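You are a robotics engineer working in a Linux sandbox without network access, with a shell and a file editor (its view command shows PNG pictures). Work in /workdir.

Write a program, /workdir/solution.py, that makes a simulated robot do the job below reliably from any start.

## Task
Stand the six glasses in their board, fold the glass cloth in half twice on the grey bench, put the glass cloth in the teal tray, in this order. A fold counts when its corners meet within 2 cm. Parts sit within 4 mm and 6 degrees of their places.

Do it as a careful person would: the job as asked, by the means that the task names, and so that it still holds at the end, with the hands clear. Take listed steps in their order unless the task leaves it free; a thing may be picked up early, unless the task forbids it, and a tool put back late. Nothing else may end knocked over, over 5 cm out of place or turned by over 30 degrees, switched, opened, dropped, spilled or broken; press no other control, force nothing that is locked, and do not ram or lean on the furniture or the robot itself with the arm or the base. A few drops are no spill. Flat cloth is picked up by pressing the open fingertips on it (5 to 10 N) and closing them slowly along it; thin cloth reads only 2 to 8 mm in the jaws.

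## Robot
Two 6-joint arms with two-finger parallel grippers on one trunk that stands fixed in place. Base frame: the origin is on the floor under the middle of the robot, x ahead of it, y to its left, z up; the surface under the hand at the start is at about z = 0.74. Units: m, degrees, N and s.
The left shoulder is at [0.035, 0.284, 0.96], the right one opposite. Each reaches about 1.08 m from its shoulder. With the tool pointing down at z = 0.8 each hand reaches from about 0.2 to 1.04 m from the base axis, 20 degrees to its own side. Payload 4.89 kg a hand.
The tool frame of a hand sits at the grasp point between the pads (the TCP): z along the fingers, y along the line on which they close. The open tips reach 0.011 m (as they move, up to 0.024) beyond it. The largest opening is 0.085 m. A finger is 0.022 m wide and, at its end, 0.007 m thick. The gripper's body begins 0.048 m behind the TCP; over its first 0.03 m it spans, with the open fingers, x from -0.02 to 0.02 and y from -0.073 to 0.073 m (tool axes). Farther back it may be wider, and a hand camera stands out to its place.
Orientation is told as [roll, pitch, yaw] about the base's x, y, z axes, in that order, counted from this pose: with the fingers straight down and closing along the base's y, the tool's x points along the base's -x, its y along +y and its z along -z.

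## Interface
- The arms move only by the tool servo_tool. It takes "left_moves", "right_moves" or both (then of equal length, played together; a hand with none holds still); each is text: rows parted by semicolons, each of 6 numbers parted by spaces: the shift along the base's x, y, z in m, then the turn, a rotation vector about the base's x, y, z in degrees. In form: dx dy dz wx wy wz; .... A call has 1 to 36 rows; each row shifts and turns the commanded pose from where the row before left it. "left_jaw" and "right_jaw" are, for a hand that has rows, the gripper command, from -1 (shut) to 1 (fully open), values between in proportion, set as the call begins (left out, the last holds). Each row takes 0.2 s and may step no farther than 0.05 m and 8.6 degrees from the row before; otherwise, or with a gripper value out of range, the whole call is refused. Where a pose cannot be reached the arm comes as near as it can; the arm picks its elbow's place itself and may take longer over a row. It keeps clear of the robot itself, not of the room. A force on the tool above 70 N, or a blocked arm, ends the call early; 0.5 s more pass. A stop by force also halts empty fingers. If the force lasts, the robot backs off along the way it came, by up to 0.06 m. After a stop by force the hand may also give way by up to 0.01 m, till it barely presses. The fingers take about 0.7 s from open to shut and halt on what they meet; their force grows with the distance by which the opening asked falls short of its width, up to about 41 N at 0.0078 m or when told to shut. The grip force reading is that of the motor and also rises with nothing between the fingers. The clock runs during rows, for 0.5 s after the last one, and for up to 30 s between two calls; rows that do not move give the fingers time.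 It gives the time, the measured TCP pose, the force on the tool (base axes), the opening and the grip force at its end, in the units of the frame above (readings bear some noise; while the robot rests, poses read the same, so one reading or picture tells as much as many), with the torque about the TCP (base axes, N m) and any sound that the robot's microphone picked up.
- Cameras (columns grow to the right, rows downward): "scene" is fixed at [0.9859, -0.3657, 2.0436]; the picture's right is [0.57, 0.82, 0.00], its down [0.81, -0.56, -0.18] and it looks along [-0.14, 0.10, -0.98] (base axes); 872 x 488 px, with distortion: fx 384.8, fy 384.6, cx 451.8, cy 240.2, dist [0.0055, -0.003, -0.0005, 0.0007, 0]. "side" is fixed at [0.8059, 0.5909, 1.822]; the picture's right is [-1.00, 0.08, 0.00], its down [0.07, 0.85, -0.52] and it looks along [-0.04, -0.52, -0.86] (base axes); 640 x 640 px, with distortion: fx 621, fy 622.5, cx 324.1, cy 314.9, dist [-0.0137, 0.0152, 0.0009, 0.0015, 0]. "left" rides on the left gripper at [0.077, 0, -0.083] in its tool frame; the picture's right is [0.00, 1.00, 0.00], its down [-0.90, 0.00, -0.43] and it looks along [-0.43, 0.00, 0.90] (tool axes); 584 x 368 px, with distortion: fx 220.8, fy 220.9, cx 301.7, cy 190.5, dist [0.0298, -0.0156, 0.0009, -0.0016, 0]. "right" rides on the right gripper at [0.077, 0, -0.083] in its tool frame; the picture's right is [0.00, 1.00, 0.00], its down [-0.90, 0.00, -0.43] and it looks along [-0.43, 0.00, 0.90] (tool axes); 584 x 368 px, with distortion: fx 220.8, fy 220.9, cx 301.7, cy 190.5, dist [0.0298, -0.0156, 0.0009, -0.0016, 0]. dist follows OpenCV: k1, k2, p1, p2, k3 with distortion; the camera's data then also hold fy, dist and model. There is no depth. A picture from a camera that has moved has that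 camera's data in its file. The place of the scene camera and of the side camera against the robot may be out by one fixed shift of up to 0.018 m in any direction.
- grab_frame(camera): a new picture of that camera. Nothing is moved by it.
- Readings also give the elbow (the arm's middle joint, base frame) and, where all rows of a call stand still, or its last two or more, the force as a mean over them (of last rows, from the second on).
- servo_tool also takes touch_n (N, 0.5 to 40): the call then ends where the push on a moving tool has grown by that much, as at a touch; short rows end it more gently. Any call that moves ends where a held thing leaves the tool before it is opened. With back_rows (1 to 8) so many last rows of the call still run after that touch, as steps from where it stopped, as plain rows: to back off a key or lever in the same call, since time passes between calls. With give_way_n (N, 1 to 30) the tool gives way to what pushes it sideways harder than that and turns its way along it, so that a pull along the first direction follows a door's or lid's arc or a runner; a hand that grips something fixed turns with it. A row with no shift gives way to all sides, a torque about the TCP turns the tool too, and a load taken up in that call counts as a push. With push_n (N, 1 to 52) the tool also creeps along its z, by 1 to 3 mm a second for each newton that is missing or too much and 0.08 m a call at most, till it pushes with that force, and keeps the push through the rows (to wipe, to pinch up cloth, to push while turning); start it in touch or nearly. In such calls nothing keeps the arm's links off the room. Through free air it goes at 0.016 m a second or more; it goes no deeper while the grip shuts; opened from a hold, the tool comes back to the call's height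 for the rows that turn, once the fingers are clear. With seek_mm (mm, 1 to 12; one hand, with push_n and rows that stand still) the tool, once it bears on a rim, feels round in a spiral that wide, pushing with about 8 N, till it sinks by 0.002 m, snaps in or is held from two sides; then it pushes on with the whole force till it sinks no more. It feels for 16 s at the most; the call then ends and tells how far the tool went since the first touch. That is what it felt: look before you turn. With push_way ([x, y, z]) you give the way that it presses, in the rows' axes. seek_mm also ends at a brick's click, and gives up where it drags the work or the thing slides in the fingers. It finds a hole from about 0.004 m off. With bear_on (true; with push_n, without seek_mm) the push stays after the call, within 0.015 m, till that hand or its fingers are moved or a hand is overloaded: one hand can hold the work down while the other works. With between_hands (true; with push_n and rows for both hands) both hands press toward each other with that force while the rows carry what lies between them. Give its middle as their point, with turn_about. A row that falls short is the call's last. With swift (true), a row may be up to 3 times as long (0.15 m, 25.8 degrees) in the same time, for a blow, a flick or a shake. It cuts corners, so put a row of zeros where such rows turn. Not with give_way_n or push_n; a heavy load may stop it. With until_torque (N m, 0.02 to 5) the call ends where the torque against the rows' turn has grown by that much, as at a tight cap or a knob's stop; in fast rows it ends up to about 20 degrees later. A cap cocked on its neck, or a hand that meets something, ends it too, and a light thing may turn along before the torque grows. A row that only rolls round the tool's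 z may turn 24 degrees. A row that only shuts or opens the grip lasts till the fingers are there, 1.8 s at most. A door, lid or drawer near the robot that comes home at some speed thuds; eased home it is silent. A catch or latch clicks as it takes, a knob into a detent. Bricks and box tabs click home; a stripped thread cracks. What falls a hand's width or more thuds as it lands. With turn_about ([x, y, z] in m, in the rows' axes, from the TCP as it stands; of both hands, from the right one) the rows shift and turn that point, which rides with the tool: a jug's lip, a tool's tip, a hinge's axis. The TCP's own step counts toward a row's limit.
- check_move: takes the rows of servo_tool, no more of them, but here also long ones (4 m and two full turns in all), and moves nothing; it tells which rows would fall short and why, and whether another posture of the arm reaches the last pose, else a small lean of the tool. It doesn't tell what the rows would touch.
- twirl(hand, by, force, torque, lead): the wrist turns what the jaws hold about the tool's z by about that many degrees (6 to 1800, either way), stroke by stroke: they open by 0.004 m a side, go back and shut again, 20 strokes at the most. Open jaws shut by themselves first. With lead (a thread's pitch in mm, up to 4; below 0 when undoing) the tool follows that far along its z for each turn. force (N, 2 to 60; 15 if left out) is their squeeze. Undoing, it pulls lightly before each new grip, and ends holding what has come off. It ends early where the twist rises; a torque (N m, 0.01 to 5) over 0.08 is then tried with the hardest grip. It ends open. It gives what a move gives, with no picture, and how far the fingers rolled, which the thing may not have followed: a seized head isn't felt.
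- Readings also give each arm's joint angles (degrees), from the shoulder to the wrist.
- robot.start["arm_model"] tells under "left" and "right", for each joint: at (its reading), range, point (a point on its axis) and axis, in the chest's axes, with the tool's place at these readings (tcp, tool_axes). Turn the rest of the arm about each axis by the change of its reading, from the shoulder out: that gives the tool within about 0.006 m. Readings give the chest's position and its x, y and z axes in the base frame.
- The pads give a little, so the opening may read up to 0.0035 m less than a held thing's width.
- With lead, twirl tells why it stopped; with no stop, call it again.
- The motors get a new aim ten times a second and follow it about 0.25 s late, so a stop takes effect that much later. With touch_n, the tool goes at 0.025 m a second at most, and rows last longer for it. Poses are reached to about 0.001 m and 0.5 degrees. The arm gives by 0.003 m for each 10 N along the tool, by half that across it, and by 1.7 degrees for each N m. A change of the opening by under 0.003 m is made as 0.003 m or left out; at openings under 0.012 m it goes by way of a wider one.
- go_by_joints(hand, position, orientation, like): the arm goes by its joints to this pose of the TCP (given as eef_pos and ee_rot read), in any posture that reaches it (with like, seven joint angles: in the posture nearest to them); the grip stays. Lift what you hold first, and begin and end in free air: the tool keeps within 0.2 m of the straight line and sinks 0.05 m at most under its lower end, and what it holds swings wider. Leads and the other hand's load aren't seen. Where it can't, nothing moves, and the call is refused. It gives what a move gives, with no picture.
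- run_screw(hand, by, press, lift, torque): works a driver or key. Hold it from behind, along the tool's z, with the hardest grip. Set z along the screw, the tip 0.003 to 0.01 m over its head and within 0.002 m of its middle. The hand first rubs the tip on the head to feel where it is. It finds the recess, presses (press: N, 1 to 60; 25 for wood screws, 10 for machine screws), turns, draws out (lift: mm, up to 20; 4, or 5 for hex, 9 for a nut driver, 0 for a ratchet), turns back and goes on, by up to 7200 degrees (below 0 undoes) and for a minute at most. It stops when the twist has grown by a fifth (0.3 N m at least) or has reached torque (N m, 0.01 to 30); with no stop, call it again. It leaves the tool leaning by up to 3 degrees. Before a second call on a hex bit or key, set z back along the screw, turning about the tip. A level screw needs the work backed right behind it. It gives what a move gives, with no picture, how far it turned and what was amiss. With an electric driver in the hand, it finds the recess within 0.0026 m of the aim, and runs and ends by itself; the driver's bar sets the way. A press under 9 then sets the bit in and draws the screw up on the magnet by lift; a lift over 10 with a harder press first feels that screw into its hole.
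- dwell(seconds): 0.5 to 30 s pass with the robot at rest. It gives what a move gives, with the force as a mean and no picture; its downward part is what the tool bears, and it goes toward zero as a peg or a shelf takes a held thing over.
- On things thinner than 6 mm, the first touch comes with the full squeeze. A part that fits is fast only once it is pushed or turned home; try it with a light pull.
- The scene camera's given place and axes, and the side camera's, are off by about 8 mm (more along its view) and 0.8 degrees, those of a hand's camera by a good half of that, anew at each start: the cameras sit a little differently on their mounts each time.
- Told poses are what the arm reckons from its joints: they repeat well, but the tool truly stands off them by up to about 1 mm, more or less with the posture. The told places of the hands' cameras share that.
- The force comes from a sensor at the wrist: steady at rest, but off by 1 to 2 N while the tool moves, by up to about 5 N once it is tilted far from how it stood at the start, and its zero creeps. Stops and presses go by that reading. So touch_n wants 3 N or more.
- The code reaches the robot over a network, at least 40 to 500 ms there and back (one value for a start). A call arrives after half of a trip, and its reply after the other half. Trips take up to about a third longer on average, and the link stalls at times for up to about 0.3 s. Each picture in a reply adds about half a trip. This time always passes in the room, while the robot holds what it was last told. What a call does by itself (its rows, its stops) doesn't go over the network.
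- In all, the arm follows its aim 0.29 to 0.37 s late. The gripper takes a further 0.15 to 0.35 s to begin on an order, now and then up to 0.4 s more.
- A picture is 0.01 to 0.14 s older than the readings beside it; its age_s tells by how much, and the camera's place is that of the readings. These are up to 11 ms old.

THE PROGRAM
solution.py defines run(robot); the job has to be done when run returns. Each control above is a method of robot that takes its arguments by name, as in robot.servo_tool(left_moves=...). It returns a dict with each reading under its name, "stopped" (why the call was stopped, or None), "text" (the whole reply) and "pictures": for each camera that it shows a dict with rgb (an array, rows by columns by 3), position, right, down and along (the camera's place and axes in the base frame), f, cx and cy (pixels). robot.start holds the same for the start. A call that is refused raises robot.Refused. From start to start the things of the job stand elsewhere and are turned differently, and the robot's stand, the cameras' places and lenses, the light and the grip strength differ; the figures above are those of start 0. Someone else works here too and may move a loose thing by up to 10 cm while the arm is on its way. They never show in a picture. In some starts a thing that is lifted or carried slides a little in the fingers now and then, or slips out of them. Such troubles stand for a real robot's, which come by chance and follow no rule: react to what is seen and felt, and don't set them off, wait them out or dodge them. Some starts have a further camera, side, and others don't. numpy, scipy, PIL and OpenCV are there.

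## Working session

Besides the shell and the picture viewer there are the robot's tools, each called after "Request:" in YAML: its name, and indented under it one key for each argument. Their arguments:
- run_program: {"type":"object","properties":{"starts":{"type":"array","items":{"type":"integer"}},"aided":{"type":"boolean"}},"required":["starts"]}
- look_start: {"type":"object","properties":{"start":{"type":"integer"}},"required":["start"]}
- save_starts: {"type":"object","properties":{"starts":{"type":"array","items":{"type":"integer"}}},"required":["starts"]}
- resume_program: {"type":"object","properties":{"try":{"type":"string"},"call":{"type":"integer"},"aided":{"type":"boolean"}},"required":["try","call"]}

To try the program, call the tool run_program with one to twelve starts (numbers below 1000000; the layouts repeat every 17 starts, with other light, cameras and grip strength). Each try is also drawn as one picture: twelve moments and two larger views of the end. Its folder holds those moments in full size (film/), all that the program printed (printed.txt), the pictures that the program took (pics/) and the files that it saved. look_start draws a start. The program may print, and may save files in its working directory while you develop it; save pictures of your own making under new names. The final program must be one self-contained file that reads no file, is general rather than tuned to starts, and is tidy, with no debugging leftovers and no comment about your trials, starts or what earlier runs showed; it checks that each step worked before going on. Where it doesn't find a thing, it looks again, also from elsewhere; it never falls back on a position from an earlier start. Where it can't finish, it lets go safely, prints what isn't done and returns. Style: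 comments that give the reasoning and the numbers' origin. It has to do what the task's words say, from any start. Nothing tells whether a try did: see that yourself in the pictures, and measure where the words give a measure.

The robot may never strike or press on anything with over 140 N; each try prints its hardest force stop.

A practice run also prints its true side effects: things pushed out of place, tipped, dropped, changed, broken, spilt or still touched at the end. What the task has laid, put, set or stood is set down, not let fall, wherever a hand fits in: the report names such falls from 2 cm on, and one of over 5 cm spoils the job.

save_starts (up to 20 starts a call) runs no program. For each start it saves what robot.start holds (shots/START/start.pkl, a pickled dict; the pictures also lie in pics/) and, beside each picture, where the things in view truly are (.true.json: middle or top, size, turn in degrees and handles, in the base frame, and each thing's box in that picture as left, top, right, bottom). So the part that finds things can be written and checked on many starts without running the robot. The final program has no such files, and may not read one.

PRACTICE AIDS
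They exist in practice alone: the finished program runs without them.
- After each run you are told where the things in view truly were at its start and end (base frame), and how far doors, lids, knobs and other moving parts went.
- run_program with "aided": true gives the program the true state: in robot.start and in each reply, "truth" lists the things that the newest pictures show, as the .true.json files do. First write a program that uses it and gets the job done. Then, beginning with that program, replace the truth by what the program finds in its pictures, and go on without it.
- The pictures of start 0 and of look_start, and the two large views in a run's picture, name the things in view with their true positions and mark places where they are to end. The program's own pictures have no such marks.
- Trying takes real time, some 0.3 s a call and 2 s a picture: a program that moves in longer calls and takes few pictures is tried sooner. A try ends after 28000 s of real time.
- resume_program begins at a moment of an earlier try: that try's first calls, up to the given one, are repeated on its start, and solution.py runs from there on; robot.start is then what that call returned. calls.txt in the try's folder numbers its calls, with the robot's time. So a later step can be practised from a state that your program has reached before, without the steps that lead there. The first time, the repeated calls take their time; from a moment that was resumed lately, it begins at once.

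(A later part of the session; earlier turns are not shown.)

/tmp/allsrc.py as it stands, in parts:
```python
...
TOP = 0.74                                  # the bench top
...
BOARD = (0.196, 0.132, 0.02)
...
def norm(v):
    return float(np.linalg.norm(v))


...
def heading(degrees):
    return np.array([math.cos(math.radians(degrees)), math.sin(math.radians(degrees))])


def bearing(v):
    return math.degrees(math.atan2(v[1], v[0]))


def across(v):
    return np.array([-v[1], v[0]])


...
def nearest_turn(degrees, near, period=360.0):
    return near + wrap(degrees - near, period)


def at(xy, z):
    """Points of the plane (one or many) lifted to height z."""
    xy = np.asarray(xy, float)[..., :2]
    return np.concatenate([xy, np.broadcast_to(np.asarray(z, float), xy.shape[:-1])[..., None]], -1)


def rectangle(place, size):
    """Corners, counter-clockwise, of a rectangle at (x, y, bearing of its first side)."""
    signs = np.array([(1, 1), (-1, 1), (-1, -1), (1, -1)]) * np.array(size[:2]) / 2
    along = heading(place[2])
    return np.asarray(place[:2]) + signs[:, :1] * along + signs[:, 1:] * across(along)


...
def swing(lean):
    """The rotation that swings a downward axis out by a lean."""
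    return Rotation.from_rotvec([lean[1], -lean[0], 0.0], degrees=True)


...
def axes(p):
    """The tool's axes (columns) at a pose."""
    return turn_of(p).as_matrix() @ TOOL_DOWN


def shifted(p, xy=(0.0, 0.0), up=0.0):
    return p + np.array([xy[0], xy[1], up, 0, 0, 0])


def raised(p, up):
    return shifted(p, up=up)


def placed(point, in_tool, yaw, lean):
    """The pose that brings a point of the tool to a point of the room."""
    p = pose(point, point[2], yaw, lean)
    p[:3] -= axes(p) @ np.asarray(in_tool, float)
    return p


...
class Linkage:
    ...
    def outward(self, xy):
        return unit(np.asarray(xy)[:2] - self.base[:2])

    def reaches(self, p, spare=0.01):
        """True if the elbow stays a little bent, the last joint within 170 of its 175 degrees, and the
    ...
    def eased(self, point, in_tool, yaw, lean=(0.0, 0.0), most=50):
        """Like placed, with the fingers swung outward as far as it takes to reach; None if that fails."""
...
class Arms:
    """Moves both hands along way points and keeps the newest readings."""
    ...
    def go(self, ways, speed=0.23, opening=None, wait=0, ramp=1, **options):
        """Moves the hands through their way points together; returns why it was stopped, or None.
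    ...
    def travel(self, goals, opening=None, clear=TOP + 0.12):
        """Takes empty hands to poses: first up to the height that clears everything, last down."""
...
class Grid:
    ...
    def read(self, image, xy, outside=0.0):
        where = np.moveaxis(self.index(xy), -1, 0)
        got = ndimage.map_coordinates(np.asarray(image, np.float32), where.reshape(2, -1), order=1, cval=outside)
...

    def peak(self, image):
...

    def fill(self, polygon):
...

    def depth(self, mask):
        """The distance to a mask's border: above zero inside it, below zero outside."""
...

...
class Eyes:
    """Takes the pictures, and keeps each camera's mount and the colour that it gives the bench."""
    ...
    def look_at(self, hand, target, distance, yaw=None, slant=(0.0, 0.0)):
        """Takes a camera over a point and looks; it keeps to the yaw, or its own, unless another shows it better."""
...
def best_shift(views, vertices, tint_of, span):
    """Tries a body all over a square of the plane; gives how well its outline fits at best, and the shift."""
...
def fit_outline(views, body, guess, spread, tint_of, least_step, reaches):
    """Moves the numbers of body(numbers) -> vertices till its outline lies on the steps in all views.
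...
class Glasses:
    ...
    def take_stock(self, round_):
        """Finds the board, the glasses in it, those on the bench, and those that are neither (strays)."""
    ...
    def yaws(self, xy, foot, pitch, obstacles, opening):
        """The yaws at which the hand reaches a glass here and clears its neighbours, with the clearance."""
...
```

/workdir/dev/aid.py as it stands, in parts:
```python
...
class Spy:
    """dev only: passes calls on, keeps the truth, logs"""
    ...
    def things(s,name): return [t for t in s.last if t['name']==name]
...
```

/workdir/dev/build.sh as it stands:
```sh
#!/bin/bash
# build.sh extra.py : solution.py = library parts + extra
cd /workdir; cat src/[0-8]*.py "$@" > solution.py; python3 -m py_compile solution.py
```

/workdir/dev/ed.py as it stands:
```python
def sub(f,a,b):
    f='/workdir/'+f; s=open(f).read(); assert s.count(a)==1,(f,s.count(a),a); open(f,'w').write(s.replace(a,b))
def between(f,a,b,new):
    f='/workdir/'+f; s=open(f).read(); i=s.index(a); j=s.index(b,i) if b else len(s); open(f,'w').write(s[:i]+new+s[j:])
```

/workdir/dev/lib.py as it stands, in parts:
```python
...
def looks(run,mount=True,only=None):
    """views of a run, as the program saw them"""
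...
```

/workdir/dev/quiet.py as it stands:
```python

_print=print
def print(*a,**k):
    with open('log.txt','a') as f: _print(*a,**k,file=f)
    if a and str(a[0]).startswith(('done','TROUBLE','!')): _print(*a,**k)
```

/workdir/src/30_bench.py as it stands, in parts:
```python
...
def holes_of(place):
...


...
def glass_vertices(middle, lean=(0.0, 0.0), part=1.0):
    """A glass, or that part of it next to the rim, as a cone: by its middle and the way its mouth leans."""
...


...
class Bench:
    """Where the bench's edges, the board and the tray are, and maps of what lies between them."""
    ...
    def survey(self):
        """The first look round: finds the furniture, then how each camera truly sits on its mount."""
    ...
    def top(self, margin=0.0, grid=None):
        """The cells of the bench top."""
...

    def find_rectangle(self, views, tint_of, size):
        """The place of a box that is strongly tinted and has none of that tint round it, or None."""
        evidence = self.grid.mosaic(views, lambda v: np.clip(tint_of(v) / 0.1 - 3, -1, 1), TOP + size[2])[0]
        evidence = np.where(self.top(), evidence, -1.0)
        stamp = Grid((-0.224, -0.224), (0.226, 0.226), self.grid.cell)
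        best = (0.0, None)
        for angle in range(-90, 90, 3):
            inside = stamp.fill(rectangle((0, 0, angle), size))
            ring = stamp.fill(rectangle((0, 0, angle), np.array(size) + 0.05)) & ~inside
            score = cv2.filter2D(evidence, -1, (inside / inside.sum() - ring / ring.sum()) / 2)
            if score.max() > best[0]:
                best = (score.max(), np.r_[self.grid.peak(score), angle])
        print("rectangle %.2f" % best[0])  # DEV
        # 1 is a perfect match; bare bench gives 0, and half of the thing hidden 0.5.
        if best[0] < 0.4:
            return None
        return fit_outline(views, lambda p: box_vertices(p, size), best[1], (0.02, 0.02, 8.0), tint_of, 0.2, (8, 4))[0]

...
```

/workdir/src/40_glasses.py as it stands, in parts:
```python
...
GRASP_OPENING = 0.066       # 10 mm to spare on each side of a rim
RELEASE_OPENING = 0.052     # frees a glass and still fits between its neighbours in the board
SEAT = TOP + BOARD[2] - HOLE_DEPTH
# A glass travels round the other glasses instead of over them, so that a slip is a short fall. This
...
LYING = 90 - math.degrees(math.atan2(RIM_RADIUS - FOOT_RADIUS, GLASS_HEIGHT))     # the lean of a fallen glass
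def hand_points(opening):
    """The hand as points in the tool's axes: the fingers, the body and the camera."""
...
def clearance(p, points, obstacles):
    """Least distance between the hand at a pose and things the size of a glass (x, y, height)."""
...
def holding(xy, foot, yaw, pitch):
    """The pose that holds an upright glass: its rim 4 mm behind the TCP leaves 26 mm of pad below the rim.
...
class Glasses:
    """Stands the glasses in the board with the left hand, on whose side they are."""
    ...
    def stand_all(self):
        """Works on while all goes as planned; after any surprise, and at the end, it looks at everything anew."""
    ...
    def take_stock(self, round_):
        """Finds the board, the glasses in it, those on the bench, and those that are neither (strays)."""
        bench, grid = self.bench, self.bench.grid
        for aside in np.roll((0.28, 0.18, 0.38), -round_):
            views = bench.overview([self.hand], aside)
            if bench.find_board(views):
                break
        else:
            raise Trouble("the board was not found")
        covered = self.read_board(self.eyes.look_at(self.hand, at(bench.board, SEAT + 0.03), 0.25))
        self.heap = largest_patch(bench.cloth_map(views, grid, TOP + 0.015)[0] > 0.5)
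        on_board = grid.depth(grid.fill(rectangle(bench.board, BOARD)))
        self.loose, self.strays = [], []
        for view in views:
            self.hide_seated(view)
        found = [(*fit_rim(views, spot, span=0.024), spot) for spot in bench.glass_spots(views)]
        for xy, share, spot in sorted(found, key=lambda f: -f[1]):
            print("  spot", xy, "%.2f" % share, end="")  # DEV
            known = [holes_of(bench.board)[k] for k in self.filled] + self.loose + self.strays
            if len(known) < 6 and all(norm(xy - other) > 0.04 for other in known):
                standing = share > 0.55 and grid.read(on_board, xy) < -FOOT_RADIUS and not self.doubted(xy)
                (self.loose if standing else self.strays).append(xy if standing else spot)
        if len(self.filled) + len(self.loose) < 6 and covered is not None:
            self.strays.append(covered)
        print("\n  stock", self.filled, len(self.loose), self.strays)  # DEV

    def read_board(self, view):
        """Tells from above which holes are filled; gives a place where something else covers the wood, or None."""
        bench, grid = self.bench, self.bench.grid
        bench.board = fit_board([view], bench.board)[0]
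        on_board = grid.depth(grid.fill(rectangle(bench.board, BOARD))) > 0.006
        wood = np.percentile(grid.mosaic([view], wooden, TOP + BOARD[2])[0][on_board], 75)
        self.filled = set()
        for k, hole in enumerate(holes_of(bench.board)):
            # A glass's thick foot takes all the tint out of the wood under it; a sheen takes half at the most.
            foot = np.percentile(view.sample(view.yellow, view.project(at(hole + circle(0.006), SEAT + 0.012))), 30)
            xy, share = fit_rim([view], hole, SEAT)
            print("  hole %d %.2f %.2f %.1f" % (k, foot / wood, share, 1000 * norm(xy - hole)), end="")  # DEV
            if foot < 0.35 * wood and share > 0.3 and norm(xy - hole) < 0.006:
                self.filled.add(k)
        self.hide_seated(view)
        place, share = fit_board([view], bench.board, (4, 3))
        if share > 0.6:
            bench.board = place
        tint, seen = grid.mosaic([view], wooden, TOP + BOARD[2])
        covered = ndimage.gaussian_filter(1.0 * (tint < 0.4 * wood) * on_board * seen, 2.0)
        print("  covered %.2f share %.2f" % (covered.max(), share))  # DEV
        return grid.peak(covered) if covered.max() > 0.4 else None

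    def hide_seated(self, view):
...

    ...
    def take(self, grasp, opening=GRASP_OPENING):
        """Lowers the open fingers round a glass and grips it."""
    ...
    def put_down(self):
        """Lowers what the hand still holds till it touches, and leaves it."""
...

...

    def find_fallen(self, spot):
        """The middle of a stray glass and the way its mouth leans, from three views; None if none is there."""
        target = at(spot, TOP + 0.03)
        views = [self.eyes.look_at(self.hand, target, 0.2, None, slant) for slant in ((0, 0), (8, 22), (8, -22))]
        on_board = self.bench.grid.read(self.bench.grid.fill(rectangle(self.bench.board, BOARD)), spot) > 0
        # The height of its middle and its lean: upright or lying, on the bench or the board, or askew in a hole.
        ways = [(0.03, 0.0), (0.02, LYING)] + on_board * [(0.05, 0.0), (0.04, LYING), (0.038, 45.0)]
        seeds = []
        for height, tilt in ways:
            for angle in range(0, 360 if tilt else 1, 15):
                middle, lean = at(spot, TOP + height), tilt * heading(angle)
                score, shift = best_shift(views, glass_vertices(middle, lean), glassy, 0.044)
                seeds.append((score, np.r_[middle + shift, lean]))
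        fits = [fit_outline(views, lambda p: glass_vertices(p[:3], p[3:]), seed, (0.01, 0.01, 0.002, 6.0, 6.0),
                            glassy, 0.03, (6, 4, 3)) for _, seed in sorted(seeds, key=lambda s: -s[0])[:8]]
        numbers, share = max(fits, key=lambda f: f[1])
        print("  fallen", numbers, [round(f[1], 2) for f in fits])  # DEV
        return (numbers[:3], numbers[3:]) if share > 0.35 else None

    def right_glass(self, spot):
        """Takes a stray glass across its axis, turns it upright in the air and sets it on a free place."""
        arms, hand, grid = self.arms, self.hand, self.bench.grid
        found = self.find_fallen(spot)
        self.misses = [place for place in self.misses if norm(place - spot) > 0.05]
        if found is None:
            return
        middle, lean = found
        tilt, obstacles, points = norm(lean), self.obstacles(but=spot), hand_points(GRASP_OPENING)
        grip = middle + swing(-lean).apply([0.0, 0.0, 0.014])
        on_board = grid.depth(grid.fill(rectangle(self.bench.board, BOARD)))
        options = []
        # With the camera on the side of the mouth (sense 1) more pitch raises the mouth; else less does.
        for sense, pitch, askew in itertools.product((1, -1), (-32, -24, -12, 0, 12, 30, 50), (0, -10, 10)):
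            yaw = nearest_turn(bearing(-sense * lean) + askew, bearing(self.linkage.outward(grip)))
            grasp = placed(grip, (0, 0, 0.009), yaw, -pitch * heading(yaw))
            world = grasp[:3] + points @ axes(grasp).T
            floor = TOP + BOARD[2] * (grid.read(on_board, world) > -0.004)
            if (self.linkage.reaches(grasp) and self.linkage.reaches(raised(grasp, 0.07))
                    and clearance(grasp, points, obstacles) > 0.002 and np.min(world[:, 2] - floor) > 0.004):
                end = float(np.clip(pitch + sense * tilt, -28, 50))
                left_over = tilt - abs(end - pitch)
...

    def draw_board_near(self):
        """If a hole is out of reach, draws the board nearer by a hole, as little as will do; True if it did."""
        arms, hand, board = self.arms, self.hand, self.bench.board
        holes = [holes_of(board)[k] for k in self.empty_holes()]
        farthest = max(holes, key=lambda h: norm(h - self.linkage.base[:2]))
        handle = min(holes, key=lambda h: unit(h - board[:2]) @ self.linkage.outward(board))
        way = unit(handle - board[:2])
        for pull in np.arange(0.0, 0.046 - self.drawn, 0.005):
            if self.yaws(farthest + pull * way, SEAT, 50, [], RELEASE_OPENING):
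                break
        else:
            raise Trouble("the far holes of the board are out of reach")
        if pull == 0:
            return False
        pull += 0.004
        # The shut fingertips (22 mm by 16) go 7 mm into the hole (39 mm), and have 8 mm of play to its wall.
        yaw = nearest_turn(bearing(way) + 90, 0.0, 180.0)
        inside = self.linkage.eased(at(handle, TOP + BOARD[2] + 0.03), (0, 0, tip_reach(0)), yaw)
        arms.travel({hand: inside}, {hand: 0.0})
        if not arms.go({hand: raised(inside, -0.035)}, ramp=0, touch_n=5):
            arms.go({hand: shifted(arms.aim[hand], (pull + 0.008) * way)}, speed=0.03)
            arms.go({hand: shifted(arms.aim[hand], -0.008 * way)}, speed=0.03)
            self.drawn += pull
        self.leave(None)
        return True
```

Request:
run_program:
  starts: [1,12,15,4,8,13]
  aided: true

```text
start 1: the program crashed; ended at 237 s after 151 calls; force stops 0; side effects: none; picture: runs/040_start1/film.png
truly, at the start (base frame, m): tasting board middle [0.835, 0.023, 0.75], turned -95.0 degrees; tasting glass middle [0.5, 0.268, 0.77], turned -143.0 degrees; tasting glass middle [0.587, 0.037, 0.77], turned 98.0 degrees; tasting glass middle [0.764, 0.248, 0.77], turned 125.0 degrees; tasting glass middle [0.544, 0.368, 0.77], turned 25.0 degrees; tasting glass middle [0.661, 0.151, 0.77], turned 177.0 degrees; tasting glass middle [0.784, 0.344, 0.77], turned 136.0 degrees; glass cloth middle [0.636, -0.231, 0.761], its own corners [[0.627, -0.133, 0.755], [0.708, -0.168, 0.742], [0.681, -0.213, 0.808], [0.557, -0.34, 0.741]], 24% lying open; grey bench top [0.78, -0.15, 0.74], turned -90.0 degrees; linen tray top [0.743, -0.47, 0.744], turned -89.0 degrees; teal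 tray middle [0.743, -0.47, 0.752], turned -89.0 degrees
truly, at the end (base frame, m): tasting board middle [0.834, 0.024, 0.75], turned -96.0 degrees; tasting glass middle [0.797, -0.037, 0.776], turned -146.0 degrees; tasting glass middle [0.866, 0.021, 0.776], turned 98.0 degrees; tasting glass middle [0.98, 0.233, 0.76], turned -125.0 degrees; tasting glass middle [0.803, 0.027, 0.776], turned 25.0 degrees; tasting glass middle [0.86, -0.043, 0.776], turned 176.0 degrees; tasting glass middle [0.873, 0.084, 0.776], turned 136.0 degrees; glass cloth middle [0.636, -0.231, 0.761], its own corners [[0.627, -0.133, 0.755], [0.708, -0.168, 0.742], [0.681, -0.213, 0.808], [0.557, -0.34, 0.741]], 24% lying open; grey bench top [0.78, -0.15, 0.74], turned -90.0 degrees; linen tray top [0.743, -0.47, 0.744], turned -89.0 degrees
Traceback (most recent call last):
  File "solution.py", line 1122, in run
    try: Glasses(A,E,B).stand_all()
         ~~~~~~~~~~~~~~~~~~~~~~~~^^
  File "solution.py", line 770, in stand_all
    self.right_glass(self.strays[round_ % len(self.strays)])
    ~~~~~~~~~~~~~~~~^^^^^^^^^^^^^^^^^^^^^^^^^^^^^^^^^^^^^^^^
  File "solution.py", line 1008, in right_glass
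    found = self.find_fallen(spot)
  File "solution.py", line 992, in find_fallen
    ways = [(0.03, 0.0), (0.02, LYING)] + on_board * [(0.05, 0.0), (0.04, LYING), (0.038, 45.0)]
                                          ~~~~~~~~~^~~~~~~~~~~~~~~~~~~~~~~~~~~~~~~~~~~~~~~~~~~~~
TypeError: can't multiply sequence by non-int of type 'numpy.bool'

start 12: the program ran to its end; ended at 184 s after 114 calls; force stops 0; side effects: none; picture: runs/040_start12/film.png
truly, at the start (base frame, m): tasting board middle [0.809, 0.263, 0.75], turned -27.0 degrees; tasting glass middle [0.522, 0.305, 0.77], turned 127.0 degrees; tasting glass middle [0.651, 0.163, 0.77], turned -5.0 degrees; tasting glass middle [0.59, -0.035, 0.77], turned -42.0 degrees; tasting glass middle [0.559, 0.206, 0.77], turned 0.0 degrees; tasting glass middle [0.699, -0.005, 0.77], turned 46.0 degrees; tasting glass middle [0.606, 0.283, 0.77], turned -37.0 degrees; glass cloth middle [0.647, -0.143, 0.761], its own corners [[0.637, -0.041, 0.75], [0.723, -0.073, 0.742], [0.672, -0.156, 0.782], [0.527, -0.256, 0.744]], 27% lying open; grey bench top [0.78, -0.15, 0.74], turned -90.0 degrees; linen tray top [0.743, -0.516, 0.744], turned -69.0 degrees; teal tray middle [0.743, -0.516, 0.752], turned -69.0 degrees
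truly, at the end (base frame, m): tasting board middle [0.809, 0.263, 0.75], turned -27.0 degrees; tasting glass middle [0.766, 0.32, 0.776], turned 127.0 degrees; tasting glass middle [0.88, 0.263, 0.776], turned -5.0 degrees; tasting glass middle [0.737, 0.264, 0.776], turned -42.0 degrees; tasting glass middle [0.794, 0.234, 0.776], turned 0.0 degrees; tasting glass middle [0.852, 0.206, 0.776], turned 46.0 degrees; tasting glass middle [0.823, 0.292, 0.776], turned -34.0 degrees; glass cloth middle [0.647, -0.143, 0.761], its own corners [[0.637, -0.041, 0.75], [0.723, -0.073, 0.742], [0.672, -0.156, 0.782], [0.527, -0.256, 0.744]], 27% lying open; grey bench top [0.78, -0.15, 0.74], turned -90.0 degrees; linen tray top [0.743, -0.516, 0.744], turned -69.0 degrees
done 114 183.8

start 15: the program ran to its end; ended at 235 s after 114 calls; force stops 0; side effects: none; picture: runs/040_start15/film.png
truly, at the start (base frame, m): tasting board middle [1.043, 0.325, 0.75], turned -11.0 degrees; tasting glass middle [0.814, 0.331, 0.77], turned -97.0 degrees; tasting glass middle [0.658, 0.196, 0.77], turned 71.0 degrees; tasting glass middle [0.811, 0.542, 0.77], turned -35.0 degrees; tasting glass middle [0.723, 0.519, 0.77], turned 46.0 degrees; tasting glass middle [0.86, 0.452, 0.77], turned -24.0 degrees; tasting glass middle [0.705, 0.29, 0.77], turned -51.0 degrees; glass cloth middle [0.78, -0.032, 0.76], its own corners [[0.812, 0.062, 0.747], [0.846, -0.014, 0.741], [0.829, -0.044, 0.756], [0.61, -0.091, 0.741]], 27% lying open; grey bench top [0.93, 0.05, 0.74], turned -90.0 degrees; linen tray top [0.838, -0.274, 0.744], turned -97.0 degrees
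truly, at the end (base frame, m): tasting board middle [1.043, 0.325, 0.75], turned -11.0 degrees; tasting glass middle [1.1, 0.28, 0.776], turned -97.0 degrees; tasting glass middle [0.975, 0.306, 0.776], turned 71.0 degrees; tasting glass middle [1.05, 0.356, 0.776], turned -36.0 degrees; tasting glass middle [0.987, 0.367, 0.776], turned 46.0 degrees; tasting glass middle [1.113, 0.343, 0.776], turned -24.0 degrees; tasting glass middle [1.037, 0.293, 0.776], turned -51.0 degrees; glass cloth middle [0.78, -0.032, 0.76], its own corners [[0.812, 0.062, 0.747], [0.846, -0.014, 0.741], [0.829, -0.044, 0.756], [0.61, -0.091, 0.741]], 27% lying open; grey bench top [0.93, 0.05, 0.74], turned -90.0 degrees; linen tray top [0.838, -0.274, 0.744], turned -97.0 degrees
done 114 234.2

start 4: the program ran to its end; ended at 168 s after 114 calls; force stops 0; side effects: none; picture: runs/040_start4/film.png
truly, at the start (base frame, m): tasting board middle [0.838, 0.305, 0.75], turned -98.0 degrees; tasting glass middle [0.586, 0.304, 0.77], turned 46.0 degrees; tasting glass middle [0.591, 0.197, 0.77], turned -105.0 degrees; tasting glass middle [0.646, 0.047, 0.77], turned -151.0 degrees; tasting glass middle [0.681, 0.407, 0.77], turned 93.0 degrees; tasting glass middle [0.683, 0.308, 0.77], turned -146.0 degrees; tasting glass middle [0.69, 0.129, 0.77], turned 54.0 degrees; glass cloth middle [0.743, -0.121, 0.761], its own corners [[0.756, -0.017, 0.757], [0.821, -0.086, 0.742], [0.796, -0.139, 0.777], [0.582, -0.183, 0.742]], 27% lying open; grey bench top [0.88, -0.05, 0.74], turned -90.0 degrees; linen tray top [0.81, -0.441, 0.744], turned -73.0 degrees
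truly, at the end (base frame, m): tasting board middle [0.838, 0.305, 0.75], turned -98.0 degrees; tasting glass middle [0.808, 0.31, 0.776], turned 46.0 degrees; tasting glass middle [0.799, 0.247, 0.776], turned -105.0 degrees; tasting glass middle [0.817, 0.373, 0.776], turned -146.0 degrees; tasting glass middle [0.88, 0.363, 0.776], turned 92.0 degrees; tasting glass middle [0.871, 0.301, 0.776], turned -147.0 degrees; tasting glass middle [0.861, 0.238, 0.776], turned 54.0 degrees; glass cloth middle [0.743, -0.121, 0.761], its own corners [[0.756, -0.017, 0.757], [0.821, -0.086, 0.742], [0.796, -0.139, 0.777], [0.582, -0.183, 0.742]], 27% lying open; grey bench top [0.88, -0.05, 0.74], turned -90.0 degrees; linen tray top [0.81, -0.441, 0.744], turned -73.0 degrees
done 114 167.7

start 8: the program ran to its end; ended at 194 s after 112 calls; force stops 0; side effects: none; picture: runs/040_start8/film.png
truly, at the start (base frame, m): tasting board middle [1.088, 0.204, 0.75], turned 81.0 degrees; tasting glass middle [0.725, 0.057, 0.77], turned 22.0 degrees; tasting glass middle [0.771, 0.211, 0.77], turned -41.0 degrees; tasting glass middle [0.94, 0.311, 0.77], turned -54.0 degrees; tasting glass middle [0.709, 0.341, 0.77], turned 93.0 degrees; tasting glass middle [0.847, 0.316, 0.77], turned -154.0 degrees; tasting glass middle [0.667, 0.15, 0.77], turned 0.0 degrees; glass cloth middle [0.778, -0.061, 0.76], its own corners [[0.795, 0.048, 0.744], [0.844, -0.031, 0.741], [0.831, -0.075, 0.784], [0.607, -0.096, 0.741]], 26% lying open; grey bench top [0.93, -0.05, 0.74], turned -90.0 degrees; linen tray top [0.819, -0.345, 0.744], turned -91.0 degrees; teal tray middle [0.819, -0.345, 0.752], turned -91.0 degrees
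truly, at the end (base frame, m): tasting board middle [1.062, 0.209, 0.75], turned 80.0 degrees; tasting glass middle [1.02, 0.15, 0.776], turned 22.0 degrees; tasting glass middle [1.031, 0.213, 0.776], turned -41.0 degrees; tasting glass middle [1.104, 0.266, 0.776], turned -54.0 degrees; tasting glass middle [1.042, 0.277, 0.776], turned 93.0 degrees; tasting glass middle [1.094, 0.203, 0.776], turned -154.0 degrees; tasting glass middle [0.667, 0.15, 0.77], turned 0.0 degrees; glass cloth middle [0.778, -0.061, 0.76], its own corners [[0.795, 0.048, 0.744], [0.844, -0.031, 0.741], [0.831, -0.075, 0.784], [0.607, -0.096, 0.741]], 26% lying open; grey bench top [0.93, -0.05, 0.74], turned -90.0 degrees; linen tray top [0.819, -0.345, 0.744], turned -91.0 degrees
TROUBLE the left camera cannot be brought to look at [ 1.21 -0.31  0.77]
done 112 194.3

start 13: the program crashed; ended at 194 s after 120 calls; force stops 0; side effects: none; picture: runs/040_start13/film.png
truly, at the start (base frame, m): tasting board middle [0.737, 0.31, 0.75], turned -180.0 degrees; tasting glass middle [0.53, 0.127, 0.77], turned 22.0 degrees; tasting glass middle [0.524, 0.303, 0.77], turned 49.0 degrees; tasting glass middle [0.538, 0.222, 0.77], turned -60.0 degrees; tasting glass middle [0.586, 0.404, 0.77], turned -4.0 degrees; tasting glass middle [0.487, 0.446, 0.77], turned 46.0 degrees; tasting glass middle [0.633, 0.189, 0.77], turned 57.0 degrees; glass cloth middle [0.656, 0.014, 0.76], its own corners [[0.661, 0.115, 0.752], [0.726, 0.056, 0.742], [0.669, 0.001, 0.787], [0.541, -0.053, 0.743]], 26% lying open; grey bench top [0.78, 0.0, 0.74], turned -90.0 degrees; linen tray top [0.773, -0.403, 0.744], turned -102.0 degrees; teal tray middle [0.773, -0.403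, 0.752], turned -102.0 degrees
truly, at the end (base frame, m): tasting board middle [0.737, 0.31, 0.75], turned -180.0 degrees; tasting glass middle [0.674, 0.279, 0.776], turned 21.0 degrees; tasting glass middle [0.737, 0.342, 0.776], turned 49.0 degrees; tasting glass middle [0.738, 0.279, 0.776], turned -60.0 degrees; tasting glass middle [0.801, 0.343, 0.776], turned -5.0 degrees; tasting glass middle [0.674, 0.342, 0.776], turned 46.0 degrees; tasting glass middle [0.801, 0.28, 0.776], turned 57.0 degrees; glass cloth middle [0.656, 0.014, 0.76], its own corners [[0.661, 0.115, 0.752], [0.726, 0.056, 0.742], [0.669, 0.001, 0.787], [0.541, -0.053, 0.743]], 26% lying open; grey bench top [0.78, 0.0, 0.74], turned -90.0 degrees; linen tray top [0.773, -0.403, 0.744], turned -102.0 degrees
Traceback (most recent call last):
  File "solution.py", line 1122, in run
    try: Glasses(A,E,B).stand_all()
         ~~~~~~~~~~~~~~~~~~~~~~~~^^
  File "solution.py", line 770, in stand_all
    self.right_glass(self.strays[round_ % len(self.strays)])
    ~~~~~~~~~~~~~~~~^^^^^^^^^^^^^^^^^^^^^^^^^^^^^^^^^^^^^^^^
  File "solution.py", line 1008, in right_glass
    found = self.find_fallen(spot)
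  File "solution.py", line 992, in find_fallen
    ways = [(0.03, 0.0), (0.02, LYING)] + on_board * [(0.05, 0.0), (0.04, LYING), (0.038, 45.0)]
                                          ~~~~~~~~~^~~~~~~~~~~~~~~~~~~~~~~~~~~~~~~~~~~~~~~~~~~~~
TypeError: can't multiply sequence by non-int of type 'numpy.bool'
```

```bash
cd /workdir; cut -c1-260 runs/040_start1/log.txt | sed -n '5,200p' | grep -v "^  rim\|rectangle"; echo; echo ======; tail -12 runs/040_start8/log.txt | cut -c1-300; echo =====; tail -12 runs/040_start13/log.txt | cut -c1-300
```

```text
0.43545916826037884 0.44791989967963686 {'name': 'linen tray', 'top': [0.743, -0.47, 0.744], 'size': [0.224, 0.294], 'yaw': -89.0} 39.7
  hole 0 0.78 0.20 5.6  hole 1 0.59 0.28 6.7  hole 2 0.75 0.19 3.1  hole 3 0.64 0.21 2.7  hole 4 0.94 0.20 3.2  hole 5 0.97 0.17 5.1  covered 0.00 share 0.94
  spot [0.5006 0.2685] 1.00  spot [0.5445 0.3685] 0.96  spot [0.6605 0.1516] 0.96  spot [0.7648 0.2478] 0.94  spot [0.7848 0.3436] 0.91  spot [0.5867 0.0377] 0.80  spot [ 1.042 -0.418] 0.00
  stock set() 6 []
plan [0.6605 0.1516] 0 -8 20.0 20.0
  INHAND [-0.9  0.8 -1.4] 0
  board [-0.4065  0.3088] 0.95
  seat 0.1 True
plan [0.7648 0.2478] 2 -16 30.0 45.0
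   [50 t=82.2] STOP stopped in row 9 (left hand): the held thing left the tool; the commanded pose is now the 
  hole 0 0.19 0.70 1.0  hole 1 0.60 0.24 6.4  hole 2 0.76 0.19 2.4  hole 3 0.62 0.23 3.0  hole 4 0.96 0.20 2.7  hole 5 0.98 0.15 6.1  covered 0.00 share 0.93
  spot [0.5452 0.3684] 1.00  spot [0.5871 0.0371] 0.96  spot [0.7848 0.3445] 0.90  spot [0.5005 0.2679] 0.89  spot [0.9658 0.224 ] 0.37
  stock {0} 4 [array([0.974, 0.226])]
plan [0.5871 0.0371] 2 0 90.0 90.0
  INHAND [0.5 0.3 0.2] 0
  board [-0.373 -0.229] 0.84
  seat -0.1 True
plan [0.7848 0.3445] 4 0 90.0 90.0
  INHAND [-0.3 -0.5 -0.4] 0
  board [-0.2346 -0.2512] 0.87
  seat 0.4 True
plan [0.5005 0.2679] 1 0 130.0 130.0
  INHAND [ -1.6   1.7 -14.8] 3
  board [-0.0349  0.559 ] 0.94
  seat 15.1 True
  hole 0 0.20 0.65 1.2  hole 1 0.61 0.24 6.2  hole 2 0.19 0.89 0.9  hole 3 0.65 0.17 4.2  hole 4 0.25 0.57 1.7  hole 5 1.03 0.22 7.8  covered 0.00 share 0.97
  spot [0.4971 0.2696] 1.00  spot [0.5445 0.3686] 1.00  spot [0.9789 0.2365] 0.45  spot [0.9791 0.2366] 0.40  spot [ 1.034 -0.382] 0.00
  stock {0, 2, 4} 2 [array([1.002, 0.214])]
plan [0.4971 0.2696] 1 0 40.0 40.0
  hole 0 0.20 0.67 1.3  hole 1 0.63 0.22 4.3  hole 2 0.19 0.91 0.9  hole 3 0.65 0.23 3.3  hole 4 0.25 0.52 1.8  hole 5 1.06 0.17 4.9  covered 0.00 share 0.99
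  spot [0.4959 0.2088] 1.00  spot [0.5448 0.3686] 0.96  spot [0.9772 0.2315] 0.38  spot [ 1.038 -0.41 ] 0.00
  stock {0, 2, 4} 2 [array([0.97 , 0.234])]
plan [0.4959 0.2088] 1 0 40.0 40.0
  INHAND [-0.1 -0.1 -0.6] 0
  board [0.8512 0.7926] 0.95
  seat -0.1 True
plan [0.5448 0.3686] 3 0 40.0 40.0
  INHAND [ 0.3  0.2 -0.6] 0
  board [ 0.5334 -0.1982] 0.99
  seat 0.0 True
  hole 0 0.22 0.70 1.2  hole 1 0.16 0.78 1.2  hole 2 0.21 0.89 0.9  hole 3 0.17 0.91 0.9  hole 4 0.29 0.61 1.7  hole 5 1.10 0.17 6.2  covered 0.00 share 0.95
  spot [0.9654 0.2234] 0.37
  stock {0, 1, 2, 3, 4} 0 [array([0.974, 0.226])]

======
plan [0.707  0.3422] 5 24 170.0 170.0
  rim [ 1.092  -0.8905] 0.90
  rim [-0.2442  0.3348] 0.86
  INHAND [ 3.7 -1.6 -4.5] 0
  board [ 0.0361 -0.6115] 0.96
  seat -0.2 True
rectangle 0.48
  hole 0 0.88 0.22 5.6  hole 1 0.25 0.76 0.7  hole 2 0.21 0.78 0.3  hole 3 0.24 1.00 0.8  hole 4 0.23 0.53 1.3  hole 5 0.38 0.80 1.0  covered 0.62 share 0.68
  spot [0.6653 0.1509] 0.88  spot [ 1.206 -0.31 ] 0.00  spot [ 0.554 -0.098] 0.00  spot [ 0.682 -0.182] 0.00
  stock {1, 2, 3, 4} 1 [array([ 1.21 , -0.314]), array([1.046, 0.274])]
TROUBLE the left camera cannot be brought to look at [ 1.21 -0.31  0.77]
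done 112 194.3
=====
  board [1.0733 1.0315] 0.98
  seat 0.0 True
plan [0.4871 0.4462] 1 0 45.0 45.0
  rim [ 0.4089 -0.2249] 0.62
  rim [-0.2846  0.1162] 0.70
  INHAND [-0.8  0.1 -0.9] 0
  board [1.0741 0.0896] 0.88
  seat 0.1 True
rectangle 0.48
  hole 0 0.37 0.53 1.8  hole 1 0.17 0.48 2.5  hole 2 0.24 0.90 1.4  hole 3 0.15 0.94 1.5  hole 4 0.24 0.62 1.9  hole 5 0.15 0.56 2.4  covered 0.65 share 0.60

  stock {1, 2, 3, 4, 5} 0 [array([0.674, 0.278])]
```

```bash
cd /workdir; cat > /tmp/e.py <<'E'
exec(open('/workdir/dev/ed.py').read())
sub('src/40_glasses.py','TOP + BOARD[2])[0][on_board], 75)','TOP + BOARD[2])[0][on_board], 90)')
sub('src/40_glasses.py','''            if foot < 0.35 * wood and share > 0.3 and norm(xy - hole) < 0.006:''','''            if share > max(0.3, 1.1 * foot / wood) and norm(xy - hole) < 0.006:''')
sub('src/40_glasses.py','''            if len(known) < 6 and all(''','''            if len(known) < 6 and share > 0.2 and all(''')
sub('src/30_bench.py','''        # 1 is a perfect match; bare bench gives 0, and half of the thing hidden 0.5.
        if best[0] < 0.4:''','''        # 1 is a perfect match; bare bench gives 0, and the board with all its glasses 0.5.
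        if best[0] < 0.3:''')
between('src/40_glasses.py','    def find_fallen','    def draw_board_near','''    def find_fallen(self, spot):
        """The middle of a stray glass and the way its mouth leans, from three views; None if none is there."""
        target = at(spot, TOP + 0.03)
        views = [self.eyes.look_at(self.hand, target, 0.2, None, slant) for slant in ((0, 0), (8, 22), (8, -22))]
        for view in views:
            self.hide_seated(view)
        # The height of its middle and its lean: upright or lying, on the bench or the board, or askew in a hole.
        ways = [(0.03, 0.0), (0.02, LYING)]
        if norm(spot - self.bench.board[:2]) < 0.15:
            ways += [(0.05, 0.0), (0.04, LYING), (0.038, 45.0)]
        seeds = []
        for height, tilt in ways:
            for angle in range(0, 360 if tilt else 1, 15):
                middle, lean = at(spot, TOP + height), tilt * heading(angle)
                score, shift = best_shift(views, glass_vertices(middle, lean), glassy, 0.044)
                seeds.append((score, np.r_[middle + shift, lean]))
        fits = [fit_outline(views, lambda p: glass_vertices(p[:3], p[3:]), seed, (0.01, 0.01, 0.002, 6.0, 6.0),
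                            glassy, 0.03, (6, 4, 3)) for _, seed in sorted(seeds, key=lambda s: -s[0])[:8]]
        numbers, share = max(fits, key=lambda f: f[1])
        print("  fallen", numbers, norm(numbers[3:]), [round(f[1], 2) for f in fits])  # DEV
        return (numbers[:3], numbers[3:]) if share > 0.35 else None

    def right_glass(self, spot):
        """Takes a stray glass across its axis, turns it upright in the air and sets it on a free place."""
        arms, hand = self.arms, self.hand
        found = self.find_fallen(spot)
        self.misses = [place for place in self.misses if norm(place - spot) > 0.05]
        obstacles = self.obstacles(but=spot)
        chosen = found and self.grasp_across(*found, obstacles)
        if not chosen:
            return
        grasp, pitch, last_pitch = chosen
        last = self.free_place(grasp, last_pitch, obstacles)
        print("  grasp", grasp, pitch, last_pitch, last)  # DEV
        if last is None:
            return
        # The pitch changes evenly in the hand's own axes, so that the jaws' line ends level.
        first = shifted(grasp, up=last[2] - grasp[2])
        way = np.linspace(first, last, 12)
        for p, s in zip(way, np.linspace(0.0, 1.0, 12)):
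            roll = (1 - s) * (grasp[3:5] @ across(heading(grasp[5])))
            p[3:5] = roll * across(heading(p[5])) - (pitch + s * (last_pitch - pitch)) * heading(p[5])
        way = [p if self.linkage.reaches(p) else self.linkage.eased(p[:3], (0, 0, 0), p[5], p[3:5]) for p in way]
        arms.travel({hand: raised(grasp, 0.05)}, {hand: FALLEN_OPENING})
        if self.take(grasp, FALLEN_OPENING):
            arms.go({hand: [p for p in way if p is not None]}, speed=0.12, ramp=2)
            self.put_down()

    def grasp_across(self, middle, lean, obstacles):
        """The best pose across a stray glass, its pitch, and the pitch that then stands it up; or None."""
        grid, tilt, points = self.bench.grid, norm(lean), hand_points(FALLEN_OPENING)
        grip = middle + swing(-lean).apply([0.0, 0.0, 0.014])
        on_board = grid.depth(grid.fill(rectangle(self.bench.board, BOARD)))
        options = []
        # With the camera on the side of the mouth (sense 1) more pitch raises the mouth; else less does.
        # The hand may also roll a little round the glass, for reach or for room.
        for sense, pitch, roll, askew in itertools.product((1, -1), (-32, -24, -12, 0, 12, 24, 36, 50),
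                                                           (0, -8, 8, -16, 16), (0, -12, 12)):
            yaw = nearest_turn(bearing(-sense * lean) + askew, bearing(self.linkage.outward(grip)))
            grasp = placed(grip, (0, 0, 0.014), yaw, roll * across(heading(yaw)) - pitch * heading(yaw))
            if not (self.linkage.reaches(grasp) and self.linkage.reaches(raised(grasp, 0.08), 0.0)):
                continue
            world = grasp[:3] + points @ axes(grasp).T
            floor = TOP + BOARD[2] * (grid.read(on_board, world) > -0.004)
            if clearance(grasp, points, obstacles) > 0.002 and np.min(world[:, 2] - floor) > 0.003:
                last_pitch = float(np.clip(pitch + sense * tilt, -28, 50))
                left_over = tilt - abs(last_pitch - pitch)
                # A glass that leans by less than 15 degrees settles on its foot. One that cannot be turned
                # so far from here is only laid where there is room for another go.
                options.append((left_over + 100 * (left_over > 15) + 0.1 * abs(pitch) + 0.2 * (abs(askew) + abs(roll)),
                                grasp, pitch, last_pitch if left_over <= 15 else pitch))
        return min(options, key=lambda o: o[0])[1:] if options else None

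    def free_place(self, grasp, pitch, obstacles):
        """A pose with this pitch 0.1 m over a free and handy place of the bench, or None."""
        grid, points = self.bench.grid, hand_points(GRASP_OPENING)
        room = np.minimum.reduce([np.linalg.norm(grid.xy[:, :, None] - obstacles[:, :2], axis=3).min(2, initial=1.0),
                                  grid.depth(self.bench.top()) + 0.01,
                                  0.02 - grid.depth(grid.fill(rectangle(self.bench.board, BOARD)))])
        handy = np.linalg.norm(grid.xy - self.linkage.base[:2], axis=2) < 0.78
        free = grid.peak(np.minimum(room, 0.13) - 0.15 * np.linalg.norm(grid.xy - grasp[:2], axis=2) + handy)
        poses = [placed(at(free, TOP + 0.1), (0, 0, 0.014), yaw, -pitch * heading(yaw)) for yaw in range(-160, 161, 20)]
        poses = [p for p in poses if self.linkage.reaches(p) and self.linkage.reaches(raised(p, -0.07))]
        return max(poses, default=None,
                   key=lambda p: min(clearance(raised(p, -0.07), points, obstacles), 0.02) - 1e-5 * abs(p[5] - grasp[5]))

''')
sub('src/40_glasses.py','''SEAT = TOP''','''FALLEN_OPENING = 0.06
SEAT = TOP''')
E
python3 /tmp/e.py
cat > /tmp/a.py <<'E'
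exec(open('/workdir/dev/lib.py').read())
class FA: 
    linkage={'left':None}
import io,contextlib
F=[];Em=[]
for run in sorted(glob.glob('runs/039*')+glob.glob('runs/040*')):
    r=os.path.basename(run)
    J=[json.loads(l) for l in open(f'runs/{r}/looks.jsonl')]
    trip=[J[i]['n'] for i in range(12,len(J)) if all(J[i-k]['opening']>0.08 for k in range(3)) and J[i-2]['tool'][2]>1.0 and abs(J[i-2]['tool'][5])<1 and abs(J[i-1]['tool'][5])<1 and J[i-1]['tool'][0]>J[i-2]['tool'][0]+0.1]
    for v in looks(r,only=trip[:6]):
        b=[x for x in v.j['truth'] if x['name']=='tasting board'][0]
        B=Bench(None,None); B.board=np.r_[b['centre'][:2],b['yaw']]
        G=Glasses(FA(),None,B); o=io.StringIO()
        with contextlib.redirect_stdout(o): G.read_board(v)
        w=o.getvalue().split()
        gl=[x['centre'] for x in v.j['truth'] if x['name']=='tasting glass']
        for k,h in enumerate(holes_of(B.board)):
            t=any(norm(np.array(c[:2])-h)<0.01 for c in gl); row=[float(x) for x in w[5*k+2:5*k+5]]
            (F if t else Em).append(row)
            if t!=(k in G.filled): print('wrong',r,v.n,k,row)
F,Em=np.array(F),np.array(Em)
for X in F,Em: print(len(X),X.min(0),X.max(0),(X[:,1]-1.1*X[:,0]).min(),(X[:,1]-1.1*X[:,0]).max())
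E
python3 /tmp/a.py
cat > dev/x.py <<'E'
def lay_down(robot,G,xy,to,yaw):
    """dev: puts a glass on its side"""
    A=G.arms; h='left'
    g=holding(xy,TOP,0,45); A.travel({h:raised(g,0.07)},{h:0.066}); G.take(g)
    A.go({h:raised(g,0.09)})
    e=placed(at(to,TOP+0.12),(0,0,0),yaw,25*heading(yaw))
    A.go({h:e}); G.put_down()
def run(robot):
    robot=Spy(robot); A=Arms(robot); E=Eyes(A); B=Bench(A,E); B.survey(); print(B.edge,B.left,robot.T['linen tray'],robot.t)
    _ff=Glasses.find_fallen
    def ff(self,spot):
        r=_ff(self,spot); print('  TRUE',[(t['centre'],t['tilt']) for t in robot.things('tasting glass') if t['tilt']>10]); return r
    Glasses.find_fallen=ff
    try: Glasses(A,E,B).stand_all()
    except Trouble as e: print('TROUBLE',e)
    print('done',robot.n,robot.t)
E
bash dev/build.sh dev/quiet.py dev/aid.py dev/x.py; tail -3 runs/040_start1/calls.txt | cut -c1-150
```

```text
wrong 039_start10 150 0 [0.19, 0.0, 0.0]
wrong 039_start10 150 1 [-0.05, 0.0, 0.0]
wrong 039_start10 150 3 [0.18, 0.0, 0.0]
83 [-0.05  0.    0.  ] [0.32 1.   3.6 ] -0.20900000000000002 0.8540000000000001
151 [0.39 0.   0.  ] [ 0.98  0.37 14.8 ] -0.9790000000000001 -0.16300000000000003
149 234.6 s grab_frame
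150 237.2 s servo_tool
151 237.2 s grab_frame
```

```bash
cd /workdir; cat > dev/x.py <<'E'
def lay_down(robot,G,rng):
    """dev: puts a glass on its side"""
    A=G.arms; h='left'
    for xy in G.loose:
        ob=G.obstacles(but=xy); Y=G.yaws(xy,TOP,45,ob,0.066)
        if Y: break
    else: return
    g=holding(xy,TOP,max(Y,key=lambda y:y[1])[0],45); A.travel({h:raised(g,0.07)},{h:0.066}); G.take(g)
    A.go({h:raised(g,0.09)})
    e=G.free_place(shifted(g,rng.uniform(-0.15,0.15,2)),-22,ob); pts=hand_points(0.066)
    P=[placed(at(e,TOP+0.12),(0,0,0),y,22*heading(y)) for y in rng.uniform(-160,160,20)]
    e=[p for p in P if G.linkage.reaches(p) and G.linkage.reaches(raised(p,-0.09)) and clearance(raised(p,-0.09),pts,ob)>0.003][0]
    A.go({h:e}); G.put_down(); G.loose=[o for o in G.loose if o is not xy]; G.strays.append(e[:2])
def run(robot):
    robot=Spy(robot); A=Arms(robot); E=Eyes(A); B=Bench(A,E); B.survey(); print(B.edge,B.left,robot.T['linen tray'],robot.t)
    _ff=Glasses.find_fallen
    def ff(self,spot):
        r=_ff(self,spot); print('  TRUE',[(t['centre'],t['tilt']) for t in robot.things('tasting glass') if t['tilt']>10]); return r
    Glasses.find_fallen=ff
    if abs(B.board[1]-0.023)>0.01:
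        G=Glasses(A,E,B); G.take_stock(0); rng=np.random.default_rng(int(B.board[0]*1000))
        for k in range(2): lay_down(robot,G,rng)
        print('LAID',robot.n)
    try: Glasses(A,E,B).stand_all()
    except Trouble as e: print('TROUBLE',e)
    print('done',robot.n,robot.t)
E
bash dev/build.sh dev/quiet.py dev/aid.py dev/x.py
```

```text
(no output)
```

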